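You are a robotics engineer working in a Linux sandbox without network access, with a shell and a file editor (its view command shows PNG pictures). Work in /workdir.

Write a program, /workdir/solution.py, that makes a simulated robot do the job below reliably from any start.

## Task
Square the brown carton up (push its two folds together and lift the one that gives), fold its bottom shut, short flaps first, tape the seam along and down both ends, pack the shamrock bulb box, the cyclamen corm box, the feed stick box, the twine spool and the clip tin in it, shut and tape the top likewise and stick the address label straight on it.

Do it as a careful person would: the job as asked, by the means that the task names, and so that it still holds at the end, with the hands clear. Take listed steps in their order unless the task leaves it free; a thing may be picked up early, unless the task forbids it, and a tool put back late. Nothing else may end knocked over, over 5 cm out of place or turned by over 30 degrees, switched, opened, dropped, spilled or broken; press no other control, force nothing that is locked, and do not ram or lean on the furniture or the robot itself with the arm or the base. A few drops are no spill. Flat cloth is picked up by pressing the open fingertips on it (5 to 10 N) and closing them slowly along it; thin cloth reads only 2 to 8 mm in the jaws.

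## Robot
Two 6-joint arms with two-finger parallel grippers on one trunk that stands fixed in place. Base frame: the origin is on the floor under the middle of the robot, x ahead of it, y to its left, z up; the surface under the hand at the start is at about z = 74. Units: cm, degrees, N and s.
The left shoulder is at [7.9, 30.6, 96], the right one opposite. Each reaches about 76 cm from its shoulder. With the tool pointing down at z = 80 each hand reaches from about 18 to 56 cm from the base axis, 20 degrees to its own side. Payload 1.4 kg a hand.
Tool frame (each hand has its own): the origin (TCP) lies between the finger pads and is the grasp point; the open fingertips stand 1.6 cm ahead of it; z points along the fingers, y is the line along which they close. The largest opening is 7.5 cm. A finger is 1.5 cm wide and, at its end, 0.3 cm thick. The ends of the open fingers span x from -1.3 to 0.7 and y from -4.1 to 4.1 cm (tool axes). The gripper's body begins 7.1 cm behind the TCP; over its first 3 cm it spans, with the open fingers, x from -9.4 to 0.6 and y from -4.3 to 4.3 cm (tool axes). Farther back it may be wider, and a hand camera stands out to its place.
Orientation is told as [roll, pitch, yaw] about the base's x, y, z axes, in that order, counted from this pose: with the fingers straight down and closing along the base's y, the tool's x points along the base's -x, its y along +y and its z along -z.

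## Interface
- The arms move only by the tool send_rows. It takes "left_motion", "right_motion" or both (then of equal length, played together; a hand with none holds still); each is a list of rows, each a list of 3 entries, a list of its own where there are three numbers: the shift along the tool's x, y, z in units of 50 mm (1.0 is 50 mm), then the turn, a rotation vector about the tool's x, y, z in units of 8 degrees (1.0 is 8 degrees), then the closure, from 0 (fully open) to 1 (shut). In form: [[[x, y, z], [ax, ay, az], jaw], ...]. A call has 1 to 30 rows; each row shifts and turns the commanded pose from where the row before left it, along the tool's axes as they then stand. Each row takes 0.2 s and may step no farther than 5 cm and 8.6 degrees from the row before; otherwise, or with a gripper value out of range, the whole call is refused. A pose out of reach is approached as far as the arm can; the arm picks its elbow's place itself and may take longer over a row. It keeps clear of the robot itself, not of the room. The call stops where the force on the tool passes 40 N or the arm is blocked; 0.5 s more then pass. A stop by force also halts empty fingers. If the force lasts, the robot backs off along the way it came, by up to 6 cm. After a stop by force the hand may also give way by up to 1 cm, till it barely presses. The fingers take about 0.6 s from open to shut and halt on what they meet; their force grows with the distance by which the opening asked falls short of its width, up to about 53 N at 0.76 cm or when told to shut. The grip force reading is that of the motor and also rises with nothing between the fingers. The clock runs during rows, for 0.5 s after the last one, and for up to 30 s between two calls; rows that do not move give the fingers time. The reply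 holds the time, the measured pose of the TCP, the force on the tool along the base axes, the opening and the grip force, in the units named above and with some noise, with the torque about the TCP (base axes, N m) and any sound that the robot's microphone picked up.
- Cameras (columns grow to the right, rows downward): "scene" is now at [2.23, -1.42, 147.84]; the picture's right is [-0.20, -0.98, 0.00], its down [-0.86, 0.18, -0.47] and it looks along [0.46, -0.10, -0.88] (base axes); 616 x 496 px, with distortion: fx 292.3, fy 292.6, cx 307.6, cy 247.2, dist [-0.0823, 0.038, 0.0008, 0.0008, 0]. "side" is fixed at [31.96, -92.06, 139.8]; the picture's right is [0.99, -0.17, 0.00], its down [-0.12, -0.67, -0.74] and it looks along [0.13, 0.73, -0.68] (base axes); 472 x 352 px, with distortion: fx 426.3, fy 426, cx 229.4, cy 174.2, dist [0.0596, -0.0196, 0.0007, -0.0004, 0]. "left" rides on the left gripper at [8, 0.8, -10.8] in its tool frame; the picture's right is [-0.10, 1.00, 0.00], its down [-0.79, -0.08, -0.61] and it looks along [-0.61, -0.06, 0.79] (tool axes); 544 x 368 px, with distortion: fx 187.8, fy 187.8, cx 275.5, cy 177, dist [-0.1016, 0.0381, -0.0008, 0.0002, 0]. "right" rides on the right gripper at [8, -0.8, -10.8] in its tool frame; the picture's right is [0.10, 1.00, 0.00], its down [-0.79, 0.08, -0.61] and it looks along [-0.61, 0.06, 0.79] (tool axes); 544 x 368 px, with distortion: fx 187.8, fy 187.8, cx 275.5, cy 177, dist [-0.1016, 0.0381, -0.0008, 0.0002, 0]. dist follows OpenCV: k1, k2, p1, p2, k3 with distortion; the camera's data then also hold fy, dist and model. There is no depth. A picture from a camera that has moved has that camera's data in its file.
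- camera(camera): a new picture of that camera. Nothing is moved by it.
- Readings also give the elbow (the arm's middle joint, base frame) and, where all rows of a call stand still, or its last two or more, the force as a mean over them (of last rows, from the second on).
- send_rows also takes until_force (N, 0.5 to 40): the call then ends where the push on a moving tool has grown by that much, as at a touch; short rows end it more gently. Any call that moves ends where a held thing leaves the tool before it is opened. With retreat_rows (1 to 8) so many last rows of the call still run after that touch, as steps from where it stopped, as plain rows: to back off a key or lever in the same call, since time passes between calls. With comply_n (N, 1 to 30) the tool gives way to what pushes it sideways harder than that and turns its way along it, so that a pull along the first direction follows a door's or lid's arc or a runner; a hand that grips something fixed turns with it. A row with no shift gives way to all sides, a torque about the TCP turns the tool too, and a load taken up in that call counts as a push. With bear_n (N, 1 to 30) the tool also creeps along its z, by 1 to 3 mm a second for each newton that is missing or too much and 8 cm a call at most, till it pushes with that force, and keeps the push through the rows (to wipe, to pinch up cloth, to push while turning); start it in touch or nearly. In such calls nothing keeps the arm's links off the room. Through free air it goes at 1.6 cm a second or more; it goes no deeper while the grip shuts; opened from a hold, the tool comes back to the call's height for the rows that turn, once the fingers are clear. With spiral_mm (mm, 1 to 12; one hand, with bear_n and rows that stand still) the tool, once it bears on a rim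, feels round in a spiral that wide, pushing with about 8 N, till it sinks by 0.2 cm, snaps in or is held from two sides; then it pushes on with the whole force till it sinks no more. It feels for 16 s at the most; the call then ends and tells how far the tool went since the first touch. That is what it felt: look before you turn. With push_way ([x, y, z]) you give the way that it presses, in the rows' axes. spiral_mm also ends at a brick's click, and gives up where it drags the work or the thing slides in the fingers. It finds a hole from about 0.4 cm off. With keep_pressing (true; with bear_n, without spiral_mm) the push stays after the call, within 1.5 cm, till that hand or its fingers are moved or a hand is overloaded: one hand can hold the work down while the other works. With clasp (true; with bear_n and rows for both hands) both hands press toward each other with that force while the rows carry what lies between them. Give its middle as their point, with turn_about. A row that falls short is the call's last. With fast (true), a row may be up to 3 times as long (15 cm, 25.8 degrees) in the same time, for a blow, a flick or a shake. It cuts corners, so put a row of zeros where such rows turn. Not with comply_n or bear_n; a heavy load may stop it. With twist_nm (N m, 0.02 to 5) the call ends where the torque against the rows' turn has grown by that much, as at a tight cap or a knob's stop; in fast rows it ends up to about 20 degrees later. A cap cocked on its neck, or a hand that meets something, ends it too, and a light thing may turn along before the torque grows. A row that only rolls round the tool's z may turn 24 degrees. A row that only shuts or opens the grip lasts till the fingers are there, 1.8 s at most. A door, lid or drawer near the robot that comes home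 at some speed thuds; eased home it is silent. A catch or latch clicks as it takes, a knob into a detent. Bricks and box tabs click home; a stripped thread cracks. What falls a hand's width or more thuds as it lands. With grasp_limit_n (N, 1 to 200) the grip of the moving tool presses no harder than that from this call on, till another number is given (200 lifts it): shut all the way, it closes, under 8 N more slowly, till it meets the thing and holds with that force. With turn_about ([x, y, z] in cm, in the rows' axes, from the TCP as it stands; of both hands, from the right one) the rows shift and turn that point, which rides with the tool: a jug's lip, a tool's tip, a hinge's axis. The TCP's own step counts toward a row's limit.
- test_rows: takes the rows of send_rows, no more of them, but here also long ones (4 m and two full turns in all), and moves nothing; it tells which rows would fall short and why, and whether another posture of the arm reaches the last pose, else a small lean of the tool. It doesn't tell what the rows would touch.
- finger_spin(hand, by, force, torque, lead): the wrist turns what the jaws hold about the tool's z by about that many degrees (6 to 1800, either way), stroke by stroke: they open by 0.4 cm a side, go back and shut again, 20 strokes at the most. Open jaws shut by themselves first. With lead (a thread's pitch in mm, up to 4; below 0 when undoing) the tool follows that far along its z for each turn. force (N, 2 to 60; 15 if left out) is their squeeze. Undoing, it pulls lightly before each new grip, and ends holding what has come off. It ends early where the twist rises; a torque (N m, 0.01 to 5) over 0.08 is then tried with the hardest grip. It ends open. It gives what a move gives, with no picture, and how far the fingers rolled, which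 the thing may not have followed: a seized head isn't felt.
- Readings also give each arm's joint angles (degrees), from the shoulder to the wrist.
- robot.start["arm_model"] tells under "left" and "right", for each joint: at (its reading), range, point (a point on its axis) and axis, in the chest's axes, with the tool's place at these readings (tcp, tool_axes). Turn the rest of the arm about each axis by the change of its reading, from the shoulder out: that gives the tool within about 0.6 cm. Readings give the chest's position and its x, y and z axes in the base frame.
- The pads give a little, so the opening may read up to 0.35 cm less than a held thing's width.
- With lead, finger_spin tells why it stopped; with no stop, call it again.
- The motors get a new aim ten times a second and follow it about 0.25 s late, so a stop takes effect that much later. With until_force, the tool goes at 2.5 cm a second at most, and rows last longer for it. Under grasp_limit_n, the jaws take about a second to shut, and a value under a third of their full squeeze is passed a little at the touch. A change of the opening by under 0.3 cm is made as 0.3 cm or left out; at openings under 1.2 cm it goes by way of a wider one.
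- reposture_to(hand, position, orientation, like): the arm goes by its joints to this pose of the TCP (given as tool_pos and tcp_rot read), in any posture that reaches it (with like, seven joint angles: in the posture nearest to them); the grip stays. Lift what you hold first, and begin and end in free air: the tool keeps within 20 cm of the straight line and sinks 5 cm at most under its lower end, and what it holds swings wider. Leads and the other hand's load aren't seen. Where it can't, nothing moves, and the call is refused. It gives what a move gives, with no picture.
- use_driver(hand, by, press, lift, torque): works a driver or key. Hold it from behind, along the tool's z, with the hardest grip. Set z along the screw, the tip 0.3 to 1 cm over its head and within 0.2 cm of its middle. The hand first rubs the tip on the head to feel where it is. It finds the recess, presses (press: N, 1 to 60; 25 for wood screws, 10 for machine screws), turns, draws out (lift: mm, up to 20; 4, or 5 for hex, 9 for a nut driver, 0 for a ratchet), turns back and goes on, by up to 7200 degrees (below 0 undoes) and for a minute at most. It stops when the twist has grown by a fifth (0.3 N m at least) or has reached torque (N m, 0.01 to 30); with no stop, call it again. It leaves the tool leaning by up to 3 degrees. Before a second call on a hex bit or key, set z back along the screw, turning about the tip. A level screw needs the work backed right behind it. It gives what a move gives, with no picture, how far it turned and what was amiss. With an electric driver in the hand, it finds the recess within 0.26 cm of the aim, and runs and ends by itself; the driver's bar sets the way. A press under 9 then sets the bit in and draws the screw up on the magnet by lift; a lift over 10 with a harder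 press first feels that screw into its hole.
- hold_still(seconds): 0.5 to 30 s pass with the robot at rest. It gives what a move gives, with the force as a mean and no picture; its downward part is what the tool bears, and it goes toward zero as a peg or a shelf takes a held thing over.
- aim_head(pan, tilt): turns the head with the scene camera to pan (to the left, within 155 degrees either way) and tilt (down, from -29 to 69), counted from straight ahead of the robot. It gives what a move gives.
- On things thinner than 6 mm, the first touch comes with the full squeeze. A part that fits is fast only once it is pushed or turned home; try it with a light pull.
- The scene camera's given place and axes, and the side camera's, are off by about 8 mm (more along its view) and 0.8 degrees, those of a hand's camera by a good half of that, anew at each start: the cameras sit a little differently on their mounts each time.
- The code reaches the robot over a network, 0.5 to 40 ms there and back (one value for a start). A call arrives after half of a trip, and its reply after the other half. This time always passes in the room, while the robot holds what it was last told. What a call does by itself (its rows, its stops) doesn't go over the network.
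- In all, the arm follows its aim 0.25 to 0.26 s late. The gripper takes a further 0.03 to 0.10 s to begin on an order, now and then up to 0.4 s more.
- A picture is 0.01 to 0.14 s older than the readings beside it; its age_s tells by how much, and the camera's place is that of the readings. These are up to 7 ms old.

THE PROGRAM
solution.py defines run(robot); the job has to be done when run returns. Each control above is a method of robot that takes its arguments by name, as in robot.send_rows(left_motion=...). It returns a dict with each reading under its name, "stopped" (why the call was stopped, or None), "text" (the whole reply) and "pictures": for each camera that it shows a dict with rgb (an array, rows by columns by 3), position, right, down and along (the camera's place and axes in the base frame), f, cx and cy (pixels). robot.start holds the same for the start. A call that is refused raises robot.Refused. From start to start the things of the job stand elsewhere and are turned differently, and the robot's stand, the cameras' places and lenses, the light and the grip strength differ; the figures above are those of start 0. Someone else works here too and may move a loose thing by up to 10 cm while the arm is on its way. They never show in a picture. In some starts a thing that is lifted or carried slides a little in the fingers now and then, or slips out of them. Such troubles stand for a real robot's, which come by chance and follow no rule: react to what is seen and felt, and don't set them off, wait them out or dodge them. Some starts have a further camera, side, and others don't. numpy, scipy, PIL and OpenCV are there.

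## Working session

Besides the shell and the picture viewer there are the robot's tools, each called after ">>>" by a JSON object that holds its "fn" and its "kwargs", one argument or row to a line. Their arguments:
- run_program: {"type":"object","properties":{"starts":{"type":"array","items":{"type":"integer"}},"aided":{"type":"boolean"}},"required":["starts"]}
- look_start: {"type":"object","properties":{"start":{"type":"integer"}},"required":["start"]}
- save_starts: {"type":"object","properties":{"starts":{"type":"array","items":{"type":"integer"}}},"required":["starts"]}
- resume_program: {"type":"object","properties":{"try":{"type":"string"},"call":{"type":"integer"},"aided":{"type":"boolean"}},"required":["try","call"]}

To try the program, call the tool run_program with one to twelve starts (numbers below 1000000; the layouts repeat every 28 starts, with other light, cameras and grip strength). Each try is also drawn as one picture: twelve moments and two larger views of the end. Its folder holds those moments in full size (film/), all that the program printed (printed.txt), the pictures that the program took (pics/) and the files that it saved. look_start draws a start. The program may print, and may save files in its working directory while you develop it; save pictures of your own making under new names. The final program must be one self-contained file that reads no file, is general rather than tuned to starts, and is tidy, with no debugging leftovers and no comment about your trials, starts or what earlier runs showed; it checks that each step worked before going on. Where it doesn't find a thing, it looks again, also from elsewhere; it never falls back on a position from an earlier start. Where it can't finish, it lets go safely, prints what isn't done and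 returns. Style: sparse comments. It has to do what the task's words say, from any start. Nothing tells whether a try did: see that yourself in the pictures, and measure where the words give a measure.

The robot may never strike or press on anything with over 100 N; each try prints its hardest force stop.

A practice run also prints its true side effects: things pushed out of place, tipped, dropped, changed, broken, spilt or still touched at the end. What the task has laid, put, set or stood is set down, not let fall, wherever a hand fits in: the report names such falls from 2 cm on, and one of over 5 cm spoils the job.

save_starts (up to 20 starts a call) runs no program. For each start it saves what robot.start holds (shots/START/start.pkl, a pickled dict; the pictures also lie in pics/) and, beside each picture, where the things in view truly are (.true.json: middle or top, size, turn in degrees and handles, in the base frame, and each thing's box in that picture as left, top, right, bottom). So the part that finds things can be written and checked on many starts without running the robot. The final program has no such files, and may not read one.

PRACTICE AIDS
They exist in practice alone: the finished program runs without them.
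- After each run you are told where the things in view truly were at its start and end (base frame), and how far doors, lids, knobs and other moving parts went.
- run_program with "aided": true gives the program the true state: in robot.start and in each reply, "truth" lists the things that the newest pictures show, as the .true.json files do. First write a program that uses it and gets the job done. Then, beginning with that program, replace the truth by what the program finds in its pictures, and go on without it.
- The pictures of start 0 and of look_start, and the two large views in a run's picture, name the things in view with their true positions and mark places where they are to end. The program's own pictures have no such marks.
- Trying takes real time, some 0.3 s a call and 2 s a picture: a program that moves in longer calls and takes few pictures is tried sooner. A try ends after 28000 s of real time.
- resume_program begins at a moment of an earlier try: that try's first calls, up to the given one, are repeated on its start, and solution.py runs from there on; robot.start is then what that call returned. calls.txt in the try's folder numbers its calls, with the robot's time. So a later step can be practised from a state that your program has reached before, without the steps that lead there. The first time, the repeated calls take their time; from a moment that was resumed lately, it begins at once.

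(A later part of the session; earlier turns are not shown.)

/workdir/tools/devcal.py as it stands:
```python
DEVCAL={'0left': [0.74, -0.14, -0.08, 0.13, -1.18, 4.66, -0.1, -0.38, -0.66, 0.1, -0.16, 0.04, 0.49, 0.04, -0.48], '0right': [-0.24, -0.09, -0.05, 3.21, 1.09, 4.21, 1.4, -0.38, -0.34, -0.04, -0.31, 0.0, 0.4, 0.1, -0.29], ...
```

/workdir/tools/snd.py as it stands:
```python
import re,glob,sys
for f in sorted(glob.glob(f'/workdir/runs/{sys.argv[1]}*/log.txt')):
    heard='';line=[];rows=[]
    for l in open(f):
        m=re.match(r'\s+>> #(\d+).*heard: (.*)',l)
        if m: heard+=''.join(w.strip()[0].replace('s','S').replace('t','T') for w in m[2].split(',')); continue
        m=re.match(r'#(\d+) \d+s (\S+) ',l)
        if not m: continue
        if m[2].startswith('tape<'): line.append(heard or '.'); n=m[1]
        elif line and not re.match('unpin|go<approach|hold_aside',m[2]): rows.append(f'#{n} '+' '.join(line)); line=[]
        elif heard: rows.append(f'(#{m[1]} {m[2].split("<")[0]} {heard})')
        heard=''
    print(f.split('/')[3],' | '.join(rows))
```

```bash
cd /workdir && cat src/h_square.py src/c_shape.py; python3 tools/snd.py 104
```

```text
def jaw_for(opening):
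    return float(np.clip(1 - opening / 7.5, 0, 1))


def pressed(poses, jaw, forces, point=TIP):
    forces = np.broadcast_to(forces, (len(poses), 3))
    return [(p, R, jaw, (force, point)) for (p, R), force in zip(poses, forces)]


def spun(z, x, angles=(0, -50, 50, -100, 100)):
    return [aim(z, turn(z, a) @ x) for a in angles]


def swept_zones(poses, opening):
    """The ground that a hand passes over at the height of the items."""
    points = np.vstack([np.vstack(hand_points(opening)) @ R.T + p for p, R in poses])
    low = np.float32(points[points[:, 2] < TABLE + 4.3, :2])
    return [Box(vec(*middle, TABLE), turn(Z, yaw), (*size, 60)) for middle, size, yaw in [cv2.minAreaRect(low)]] if len(low) else []


# The tube's angle, its shift to the right, the push along the right wall and across it, and the right hand's lean.
CRACKING = [(2, 0, 21, 0), (9, 0, 21, 2), (15, 0, 17, 3.5), (26, 0, 12, 3.5), (36, 0, 10, 3), (47, 0, 9, 3), (58, 0, 8, 3), (69, 0, 7, 3)]
RAISING = [(0, 0, 7, 2, 10), (26, 0, 10, 3.5, 10), (36, 0, 9, 3, 10), (47, 0, 8, 3, 7), (60, 0, 7, 3, 0), (75, 0, 8, 3, -10), (90, 0, 8, 3, -23),
           (90, 0.2, 7, 3, -23), (90, 9, 7, 3, -23), (105, 9, 10, 2.5, -35), (120, 9, 7, 2.5, -42), (138, 9, 4, 2.5, -46)]
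SQUARE, AJAR = 8, 7
CLASP = 4.8


class Tube:
    """The carton's states on the way through some steps, a centimetre left of where it lies."""

    def __init__(self, flat, steps):
        self.ex, self.ey = ex, ey = flat.axes[:, 0], flat.axes[:, 2]
        angles = [max(step[0], flat.shear) for step in steps]
        feet = [vec(*flat.wall(0)[0][:2], TABLE) + ex * (step[1] * (flat.shear < 50) - 1) for step in steps]
        self.states = [lying_carton(foot, ex, angle) for foot, angle in zip(feet, angles)]
        self.scenes = [state.panels() for state in self.states]
        self.left = [foot - ey * 3 - ex * 12.6 + Z * (2.5 if step[1] else 0.1) for foot, step in zip(feet, steps)]
        self.right = [foot - ey * 3 + ex * 12 + self.way(angle) * 17 + Z * CARD for foot, angle in zip(feet, angles)]
        self.pushes = [self.way(angle + 90) * step[3] - self.way(angle) * step[2] for angle, step in zip(angles, steps)]
        self.braces = [ex * (3 + step[1] / 3) if step[1] else ex * (-push @ ex - 1) - Z * 4 for push, step in zip(self.pushes, steps)]

    def way(self, angle):
        return self.ex * cos(angle) + Z * sin(angle)

    def leaning(self, side, swing, lean, flip=1):
        d = turn(Z, side * swing) @ self.ex * side
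        return aim(d * sin(lean) - Z * cos(lean), -cross(Z, d) * side * flip)


class Squarer(Eyes):
    cracks = 0

    def bracing(self, flat, **more):
        """The left fingertip's path at the left fold, and how hard the hand is put to it."""
        room, tube = self.room, Tube(flat, RAISING[:SQUARE + 1])
        choices = [tube.leaning(1, 0, 35, -1)] + [tube.leaning(1, swing, 35 + swing / 8) for swing in (0, 25, 50, 65)]
        poses = room.stroke("left", tube.left[:2], choices, tube.scenes, stiff=(20, 20, 20), wanted=1.5, other=(), **more)
        cost = room.cost
        poses += room.stroke("left", tube.left[2:], [poses[-1][1]], tube.scenes[2:], after=poses[-1][1], other=(), **more)
        return pressed(poses, 1, tube.braces), max(cost, room.cost / 1.5)

    def cracking(self, flat, **more):
        """The right fingertip's corner in the right fold."""
        tube, corner = Tube(flat, CRACKING), vec(0.7, 0.3, 1.6)
        choices = [tube.leaning(-1, *pair) for pair in ((60, 47), (40, 44), (20, 42))]
        tips, scenes = [tube.right[0] + tube.ex * 3] + tube.right, tube.scenes[:1] + tube.scenes
        poses = self.room.stroke("right", tips, choices, scenes, point=corner, stiff=(10, 10, 10), wanted=1.5, other=(), **more)
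        return pressed(poses[1:], 1, tube.pushes, corner), self.room.cost

    def raising(self, flat, **more):
        """The right fingers' flank on the right fold, leaning over it more and more."""
        tube = Tube(flat, RAISING)
        axes = [aim(-tube.way(90 - step[4]) + tube.ey * 0.15, -tube.ey) for step in RAISING]
        flank = vec(0, -0.8 * np.sign(axes[0][:, 1] @ tube.ex), 0.4)
        tips = [tip + Z * 0.3 for tip in tube.right]
        poses = self.room.stroke("right", tips, [axes], tube.scenes, point=flank, stiff=(6, 0.7, 6), other=(), **more)
        return pressed(poses, 1, tube.pushes, flank), 2 * self.room.cost

    def squaring_cost(self, flat, bound=np.inf):
        cost = 0
        for plan, weight in ((self.bracing, 1.7), (self.cracking, 1), (self.raising, 1)):
            if cost < bound:
                cost = max(cost, weight * plan(flat, skip=("item",))[1])
        return cost

    def opening_place(self, bearable):
        """The flat carton as it lies or, if the hands lack room there, slid to the nearest place where they have it."""
        flat = self.carton
        best = (0 if flat.shear > AJAR else self.squaring_cost(flat), flat)
        if best[0] < bearable:
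            return flat
        foot, way = flat.wall(0)[0], bearing(flat.axes[:, 0])
        fixed = [box for key, box in self.room.boxes.items() if not key.startswith(("table", "item"))]
        shifts = product((0, -4, -8, -12, 4), (0, -4, 4), (0, -88 - way, -98 - way))
        for dx, dy, yaw in sorted(shifts, key=lambda d: np.hypot(*d[:2]) + 0.15 * abs(d[2]))[1:]:
            half, there = (lying_carton(foot + vec(dx, dy, 0) * s, heading(way + yaw * s), 2) for s in (0.5, 1))
            points = np.vstack([edge_points(box.corners()[[0, 2, 6, 4]], True, 2) for box in half.panels() + there.panels()])
            if there.middle[0] > self.table[0] + 8 and points[:, 0].min() > 18 and min(box.distance(points).min() for box in fixed) > 1.2:
                best = min(best, (self.squaring_cost(there, best[0]), there), key=lambda option: option[0])
                if best[0] < 2.5:
                    break
        return best[1]

    def dragging(self, hand, ends, s, t):
        """A cost, the poses of an upright fingertip on the flat carton at both ends of its way, and its shift."""
        tips = [c.wall(0)[0] + c.axes[:, 0] * s + c.axes[:, 2] * t + Z for c in ends]
        out, bent = heading(bearing(tips[0] - shoulder(hand))), Box(PLATFORM.middle, PLATFORM.axes, PLATFORM.half * 2 + 7)
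        choices = [R for lean in (10, 28) for R in spun(out * sin(lean) - Z * cos(lean), -out, (0, 60, -60))]
        poses = self.room.stroke(hand, tips, choices, [[bent]] * 2, stiff=(2, 2, 0.3), play=8, skip=("table",), other=())
        return self.room.cost - 0.1 * t, *poses, tips[1] - tips[0]

    def slide(self, there):
        """Drags the flat carton under the fingertips of both hands."""
        flat, paths = self.carton, {}
        for hand, spots in zip(HANDS, ([(-2, 3), (-5, -3), (-8, -9)], [(21, 3), (21, -5)])):
            _, start, end, way = min((self.dragging(hand, (flat, there), *spot) for spot in spots), key=lambda option: option[0])
            pull = way / max(np.linalg.norm(way), 3) * 3 - Z * 9
            paths[hand] = [start, (*start, 1, (-Z * 9, TIP)), (*start, 1, (pull, TIP)), end, (), (*end, 1, (-Z * 9, TIP)), (*end, 1, NO_PUSH)]
            self.go(hand, start[0] + Z * 4, start[1], 1)
        if moved(flat, self.see_carton()) < 2:
            self.must(paths, step=0.7, spin=2.5)
            self.must({hand: [(path[-1][0] + Z * 6,)] for hand, path in paths.items()})
            self.rest(*HANDS)
            self.see_carton(there, reach=8)

    def square(self):
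        """Pushes the folds together and lifts the right one, then folds the tube well past square, so that it stays open."""
        flat = self.carton
        ex, ajar = flat.axes[:, 0], flat.shear > AJAR
        left, right = self.bracing(flat)[0], (self.raising if ajar else self.cracking)(flat)[0]
        self.go("left", left[0][0] + Z * 6, left[0][1], 1)
        self.go("right", right[0][0] + ex * 3 + Z * 6, right[0][1], 1)
        if moved(flat, self.see_carton()) > 0.8:
            return
        self.must({"left": [(left[0][0] + Z,)]}, step=1.5)
        self.must({"left": [(*left[0][:3], (-Z * 3, TIP))]}, step=0.3)
        if not ajar:
            self.crack(flat, left[0], right, (0.5, 0.62, 0.38)[self.cracks % 3])
            self.cracks += 1
            there = Tube(flat, CRACKING).states[2]
            seen = self.see_tube(there, (18, 6))
            if seen.shear <= AJAR or np.linalg.norm((seen.wall(0)[0] - there.wall(0)[0]) @ there.axes * (1, 1, 0.5)) > 1.8:
                self.must({"left": [(None, None, 1, NO_PUSH), (left[0][0] + Z * 6,)]}, step=0.8)
                return
            flat = lying_carton(flat.wall(0)[0], ex, seen.shear)
            right = self.raising(flat)[0]
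            self.go("right", right[0][0] + ex * 3 + Z * 3, right[0][1], 1, 1.5)
        self.raise_tube(flat, left, right)
        self.see_tube(self.carton, (88, 58, 28))

    def crack(self, flat, left, right, hover):
        """A flat tube opens only if the right fingertip meets its fold between the two layers, so that height is felt from the table."""
        rig, tube = self.rig, Tube(flat, CRACKING)
        p, R, _, (_, corner) = right[0]
        ex = tube.ex
        left = pressed([left[:2]] * len(right), 1, tube.braces)
        self.must({"right": [(p + ex * 3 + Z * 0.5,)]}, step=1.5)
        self.must({"right": [(p + ex * 3 - Z * 0.5, R, 1, (-Z * 3, corner))]}, step=0.3)
        level = rig.pose("right")[0][2] + hover
        p = vec(*p[:2], level)
        for gap in (3, 2.6, 2.2, 1.8):
            self.must({"right": [(p + ex * gap, R, 1, NO_PUSH)]}, step=0.3)
            p[2] += 0.7 * (level - rig.pose("right")[0][2])
        self.must({"right": [(p, R, 1, (-ex * 4, corner))]}, step=0.3)
        light = (None, None, None, (ex * 3 - Z * 4, TIP))
        if (p - rig.pose("right")[0]) @ ex < 1.3:
            self.must({"left": [light, left[0]], "right": [(p, R, 1, (-ex * 7, corner)), (p, R, 1, right[0][3])]}, step=0.6)
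            self.must({"left": left[1:], "right": right[1:]}, step=0.6)
            self.must({"left": [light], "right": [pose[:3] + (NO_PUSH,) for pose in right[:2:-1]]}, step=1)
            p, R = right[3][:2]
        self.must({"right": [(p + ex * 4, R, 1, NO_PUSH)]}, step=0.8)

    def raise_tube(self, flat, left, right):
        tube = Tube(flat, RAISING)
        p, R, _, (_, flank) = right[0]
        ex = tube.ex
        self.must({"right": [(p + ex * 2.5, R)]}, step=1.2)
        self.must({"right": [(p, R, 1, (-ex * 3, flank))]}, step=0.4)
        self.must({"left": left, "right": right[:len(left)]}, step=0.6)
        p, R = left[-1][:2]
        self.must({"left": [(p - ex * 2 + Z, R, 1, NO_PUSH), (p - ex * 3 + Z * 4,)]})
        self.carton = tube.states[SQUARE]
        self.rest("left")
        self.must({"right": right[SQUARE + 1:]}, step=0.6)
        self.rig.wait(2)
        p, R = right[SQUARE][:2]
        self.must({"right": right[-2:SQUARE - 1:-1] + [(p, R, 1, NO_PUSH)]}, step=0.8)
        self.must({"right": [(p + tube.way(30) * 5,), (p + tube.way(30) * 9 + Z * 3,)]}, step=0.6)

    def clasp_plan(self, place, way, roll, lift):
        """The shut right fingertips on one end wall, and on the other the open left ones, which turn the carton and keep it square.
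        Fingers hold on a wall only while they are nearly level. Gives the carton's states, the hands' poses, the left opening and a cost."""
        room, carton = self.room, self.carton
        start = bearing(carton.axes[:, 0])
        square = 92 + np.clip(0.5 * (90 - carton.shear), -6, 6) if carton.limp else 90.0
        states = [carton] * 2
        for s in np.linspace(0, 1, 7):
            state = carton.but(shear=carton.shear + (square - carton.shear) * min(2 * s, 1)).rolled(roll * s)
            states.append(state.at(carton.middle + (vec(*place, 0) - carton.middle) * s, start + wrap(way - start) * s).on_table(lift))
        states += [states[-1].on_table(-0.2), states[-1].on_table()]
        ups = np.sign(np.round(carton.axes[2] + states[-1].axes[2]))
        scenes, frames = [c.panels() for c in states], [c.frame() for c in states]
        low = carton.stance == UPRIGHT and not roll and not self.packed
        away = np.r_[1, np.zeros(len(states) - 2), 1]
        tips = {h: [c.wall(i)[0] - c.wall(i)[1] * 4.5 * ups[1] + c.axes[:, 2] * (1.5 + low) * ups[2] + c.wall(i)[2] * (CARD / 2 + 3 * off) + Z * 2.5 * off
                    for c, off in zip(states, away)] for h, i in zip(HANDS, (3, 1))}
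        if low:
            choices = [[aim(ex * cos(30) - Z * sin(30), ey * side) for ex, ey, _ in frames] for side in (-1, 1)]
            left = room.stroke("left", tips["left"], choices, scenes, stiff=(3, 1, 1), play=8, other=())
        else:
            sides = [side for side in (Z, -Z, Y, -Y)[:2 if carton.limp else 4] if max(c.axes[2] @ side for c in states) < 0.3]
            choices = [[aim(-c.wall(3)[2], c.axes @ side) for c in states] for side in sides]
            left = room.stroke("left", tips["left"], choices, scenes, opening=CLASP, stiff=(30, 0.8, 30), play=15 if roll else 30, slack=2, dip=9, other=())
        cost = room.cost
        for rises, more in (((22, 10), dict(play=10, dip=10)), ((40, 65, 90), dict(play=30))):
            choices = [[aim(-ex, Z * sin(a) - ey * cos(a)) @ turn(Y, -27) for ex, ey, _ in frames] for a in rises]
            right = room.stroke("right", tips["right"], choices, scenes, point=FRONT, stiff=(3, 0.8, 1), slack=0, other=(), **more)
            if roll or room.cost < 8:
                break
        return states, {"left": left, "right": right}, CLASP * (not low), cost + room.cost

    def carry(self, place, way, roll=0, lift=1.2):
        """Takes the carton between both hands, rolls it about its seam and sets it down at a place, with the seam a given way."""
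        rig = self.rig
        for _ in range(5):
            states, poses, opening, _ = self.clasp_plan(place, way, roll, lift)
            if self.clear(self.zones + swept_zones(poses["left"], opening), 0.8):
                continue
            squeeze = np.array([c.axes[:, 0] for c in states[1:-1]]) * (8.5 if roll else 13 if not opening else 11 if self.packed else 7)
            paths = {"left": pressed(poses["left"][1:-1], jaw_for(opening), squeeze), "right": pressed(poses["right"][1:-1], 1, -squeeze)}
            for h in HANDS:
                self.go(h, *poses[h][0], paths[h][0][2])
            if moved(self.carton, self.see_carton()) < 1:
                break
        else:
            raise Failed("the carton does not stay where it is")
        self.must({h: [paths[h][0][:3]] for h in HANDS}, step=0.7)
        self.must({h: [(None, None, None, (paths[h][0][3][0] * k / 5, TIP)) for k in range(1, 6)] for h in HANDS})
        for first, last in ((1, 4), (4, 6), (6, 8)):
            self.must({h: paths[h][first:last] for h in HANDS}, step=1.0, spin=4)
            tips = [p + R @ TIP for p, R in map(rig.pose, HANDS)]
            if (tips[1] - tips[0]) @ states[last].axes[:, 0] < LONG - 3:
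                print("The carton has slipped from the hands.")
                break
        else:
            self.must({h: paths[h][-1:] for h in HANDS}, step=0.5)
            last = len(states) - 1
        self.must({h: [(None, None, None, (rig.goal[h][3][0] * k / 4, TIP)) for k in (3, 2, 1, 0)] for h in HANDS})
        out = {h: states[last].axes[:, 0] * side for h, side in zip(HANDS, (-1, 1))}
        self.must({h: [(rig.goal[h][0] + out[h] * 1.5,), (rig.goal[h][0] + out[h] * 3 + Z * 2.5,)] for h in HANDS}, step=0.8)
        ends = (states[-1], states[0]) if roll else states[-1:]
        self.see_carton(*(c.but(shear=90.0).at(states[last].middle, bearing(states[last].axes[:, 0])) for c in ends))

    def bring(self, place, way, within=2.0):
        """Shifts the carton to a place; it is lifted only while it stands on open flaps."""
        for slack in (0, 1.5, 2.5, 3.5):
            if moved(self.carton, self.carton.at(place, way)) < within + slack and abs(self.carton.shear - 90) < 4 + slack:
                return
            self.carry(place, way, 0, 1.2 * (self.carton.stance == BOTTOM_UP))
        raise Failed("the carton did not come to its place")


def edge_points(corners, closed=False, step=1.0):
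    corners = np.array(list(corners) + [corners[0]] * closed, float)
    return np.vstack([np.linspace(a, b, int(np.linalg.norm(b - a) / step) + 2) for a, b in zip(corners, corners[1:])])


@lru_cache(64)
def hand_points(opening):
    """Points on the fingers, and on the rest of the hand, in the tool's frame."""
    fingers, body = [], []
    for side in (-1, 1):
        for inner in (0, 1):
            outline = [(0.7, 2.8, -6), (0.7, 2.8, -4.7), (0.7, 0.3, 1.6), (-0.6, 0.3, 1.6), (-3, 1.2, -1.2), (-6.5, 2.4, -4), (-9.4, 2.8, -5.3)]
            fingers.append(edge_points([(x, side * (opening / 2 + y * (1 - inner)), z) for x, y, z in outline], True))
    for z in (-6, -8.4):
        body.append(edge_points([(0.6, 4.5, z), (-9.4, 4.5, z), (-9.4, -4.5, z), (0.6, -4.5, z)], True, 1.5))
    ring = np.radians(np.arange(0, 360, 45))
    for z in (-10.5, -13, -16, -19):
        body.append(np.column_stack([2.9 * np.cos(ring) - HAND_SIDE, 2.9 * np.sin(ring), z + 0 * ring]))
    body.append(edge_points([(-1.5, 0, -12.2), (8, 0, -12.2)]))
    for y in (-1.9, 1.9):
        body.append([(7.3, y, -12), (8.9, y, -10.4), (10.5, y, -12), (8.9, y, -13.6)])
    return np.vstack(fingers), np.vstack(body)


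def arm_balls(hand, q):
    """Middles and radii of balls that cover the arm from the elbow to the wrist."""
    points, axes = chain(hand, q)[:2]
    along = (points[3] - points[2]) / FORE
    crook = points[2] + along * 4.5 + cross(along, axes[2]) * 4.8
    middles = np.vstack([np.linspace(points[1], points[2], 5), np.linspace(crook, points[3], 6), points[4], points[4] + axes[4] * 5.3])
    return middles, vec(4.5, 4.5, 4.5, 4.5, 5.5, 5.3, 4.2, 3.7, 3.5, 3.5, 4, 3.3, 3.7)


class Box:
    def __init__(self, middle, axes, size, name=""):
        self.middle, self.axes, self.half, self.name = np.array(middle, float), axes, np.array(size, float) / 2, name

    def distance(self, points):
        d = np.abs((points - self.middle) @ self.axes) - self.half
        return np.linalg.norm(np.maximum(d, 0), axis=-1) + np.minimum(d.max(-1), 0)

    def corners(self):
        signs = np.array([(i, j, k) for i in (-1, 1) for j in (-1, 1) for k in (-1, 1)])
        return self.middle + (signs * self.half) @ self.axes.T
104_start0 #231 . rr . . rrr rrrrrrr . . rr S . | (#349 go TT)
104_start11 #258 . rr r . rrrr rrrrrr . . rr S . | #512 . rSrr . . rrr rrrrrr . . rrSr S .
104_start13 #320 . r . . rrr rrrrrrr . . rr S . | #574 . rSr . . r Srr . . rrSr rS .
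104_start17 #221 . rr . . rrr rrrrrr . . rr S . | #479 . . . . . . . . . | #705 . rSrr . . rrr rrrrrr . . rrSr S .
104_start2 #281 . rr . . rrrr rrrrrr . . rr S . | (#562 go T)
104_start20 
104_start22 #226 . rr r . rrr rrrrrr . . rr S . | #481 . rSr r . rrr rrrrrr . . rrSr S .
104_start3 (#199 unpin r) | #209 . rr . . rrr rrrrrr . r r S . | #457 r rSr . . rrrr rrrrrr . . rrSr S .
104_start6 (#292 hold_aside r) | #300 . rr r . rrrr rrrrrr . . rr S . | #524 . rSr r . rrr rrrrrrr . . rrSr S .
104_start7 #228 . rr r . rrr rrrrrr . . rr S . | (#738 go T)
104_start8 #295 . rr . . rrr rrrrrr . . rr S .
104_start9 #228 . rr r . rrr rrrrrr . . rr S . | #456 . rSrr . . rrr rrrrrr . . rrSr S .
```

```bash
cd /workdir; cat exp/job.py; cat tools/mk.sh
```

```text
import sys as _sys
_KINDS={c.__name__:c for c in (Box,Carton,Item,Arm)}
def _plain(o):
    if type(o).__name__ in _KINDS: return {'__kind':type(o).__name__,**{k:_plain(v) for k,v in vars(o).items()}}
    if isinstance(o,dict): return {k:_plain(v) for k,v in o.items()}
    if type(o) in (list,tuple): return type(o)(_plain(v) for v in o)
    return o
def _live(o):
    if isinstance(o,dict) and '__kind' in o:
        x=object.__new__(_KINDS[o['__kind']]); x.__dict__.update({k:_live(v) for k,v in o.items() if k!='__kind'}); return x
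    if isinstance(o,dict): return {k:_live(v) for k,v in o.items()}
    if type(o) in (list,tuple): return type(o)(_live(v) for v in o)
    return o
def save_job(job,step):
    d=dict(v=2,step=step,job={k:v for k,v in vars(job).items() if k not in('rig','room')},rig={k:v for k,v in vars(job.rig).items() if k not in('robot','last')},room={k:v for k,v in vars(job.room).items() if k!='rig'})
    _pk.dump(_plain(d),open(f'state{Proxy.me.n}.pkl','wb'))
def load_job(job):
    import os,shutil,glob
    px=Proxy.me
    have=[int(os.path.basename(f)[5:-4]) for f in glob.glob(px.source+'/state*.pkl')]
    for k in have:
        if k<px.upto: shutil.copy(f'{px.source}/state{k}.pkl','.')
    have=[k for k in have if k<=px.upto]
    if not have: return 0
    n=max(have); d=_live(_pk.load(open(f'{px.source}/state{n}.pkl','rb')))
    for rec in px.old[1:n+1]:
        _pk.dump(rec,px.out)
        if rec[0]!='camera': job.rig.last=px.unpack(rec[2])
    px.n=n; px.newest=px.unpack(px.old[n][2])
    if n==px.upto: print("======== live from",n)
    vars(job).update({k:v for k,v in d["job"].items() if k!="cam"}); vars(job.rig).update(d['rig']); vars(job.room).update(d['room'])
    return d['step'] if 'v' in d else [0,1,2,3,3,4,5,6,7,7,8,9,10][d['step']]
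def _where():
    f=_sys._getframe(2); names=[]
    while f and len(names)<3:
        n=f.f_code.co_name
        if n not in('follow','must','move','travel','<dictcomp>','<listcomp>','<genexpr>','run','roll','_w') and not n.startswith('_'): names.append(n)
        f=f.f_back
    return '<'.join(names[:2])
def _spy(cls,name,after):
    old=getattr(cls,name)
    def _w(self,*a,**k):
        r=old(self,*a,**k); after(self,r,*a,**k); return r
    setattr(cls,name,_w)
def _played(rig,r,tracks,options):
    t=f"#{Proxy.me.n} {rig.last['clock']:.0f}s {_where()}"
    for h in tracks:
        p,R=rig.pose(h)
        t+=f" | {h[0]} p{p.round(1)} e{(p-tracks[h][-1][0]).round(1)} a{np.linalg.norm(rotvec(R@tracks[h][-1][1].T)):.0f} F{rig.force(h).round(0)} o{rig.opening(h)}"
    print(t)
_spy(Rig,'play',_played)
_track=track; _fits=[]
def track(*a):
    r=_track(*a); _fits.append(f'{r[1]:.2f}/{r[2]:.2f}'); return r
def _carton(job,r,*a,**k):
    print(f"#{Proxy.me.n} SEE {_where()} carton {r.middle.round(1)} way {bearing(r.axes[:,0]):.1f} shear {r.shear:.0f} fits {' '.join(_fits)}"); _fits.clear()
    if any('carton' in t['name'] for t in Proxy.me.newest.get('truth',[])): true_carton(r)
_spy(Eyes,'see_carton',_carton)
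def _tt(name):
    t=T(name); return '' if not t else f" TRUE {t.get('centre',t.get('top'))} y{t.get('yaw')} t{t.get('tilt')}"
def _item(job,r,name,cam,*a):
    i=job.items.get(name); print(f"#{Proxy.me.n} SEE {name} by {cam.name}: "+(f"{i.middle.round(1)} y{i.yaw:.0f}" if r else 'NOT FOUND')+_tt(name))
_spy(Eyes,'see_item',_item)
_spy(Eyes,'see_gun',lambda job,r,cam,*a: print(f"#{Proxy.me.n} SEE gun by {cam.name}: {job.gun.round(1) if r else 'NOT FOUND'}"+_tt('red tape gun')))
_spy(Eyes,'see_feeder',lambda job,r,cam,*a: print(f"#{Proxy.me.n} SEE feeder by {cam.name}: {job.feeder.round(1) if r else 'NOT FOUND'}"+_tt('address label')))
_fl=find_label
def find_label(cam,pinch,way,*a):
    r=_fl(cam,pinch,way,*a); print(f"#{Proxy.me.n} SEE label expected {pinch.round(1)} {way:.1f}: "+(f"{r[0].round(1)} {r[1]:.1f}" if r else 'NOT FOUND')+_tt('address label')); return r
_get=Proxy.__getattr__
def _loud(self,name):
    call=_get(self,name)
    def _c(**k):
        r=call(**k)
        if name!='camera':
            e=extra(r)
            if e or r.get('stopped'): print(f"     >> #{self.n}",r.get('stopped') or '',e[:300])
        return r
    return _c
Proxy.__getattr__=_loud
UPTO=99
def run(robot):
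    job=Job(robot); first=load_job(job) if robot.source else 0
    for i,(name,step) in enumerate(job.steps()):
        if i<first: continue
        if not job.loads: save_job(job,i)
        if i>=UPTO: break
        print(f"=== STEP {i} {name} at call {Proxy.me.n} clock {job.rig.last['clock']:.0f} cpu {_time.process_time():.0f}")
        if not job.attempt(name,step): print('=== GAVE UP',name); return
    print(f"=== DONE at call {Proxy.me.n} clock {job.rig.last['clock']:.0f}")
#!/bin/bash
# usage: mk.sh experiment.py [run_dir call]  -> solution.py = src/* + dbg + experiment (+ replay)
cd /workdir
cat src/*.py tools/devcal.py tools/dbg.py $1 > solution.py
SRC=None; N=0
if [ -n "$2" ]; then SRC="'$(ls -d /workdir/runs/$2*)'"; N=$3; fi
cat >> solution.py <<X

_run = run
def run(robot):
    try: _run(Proxy(robot, $SRC, $N))
    except Exception: print(_tb.format_exc())
X
python3 -m py_compile solution.py
```

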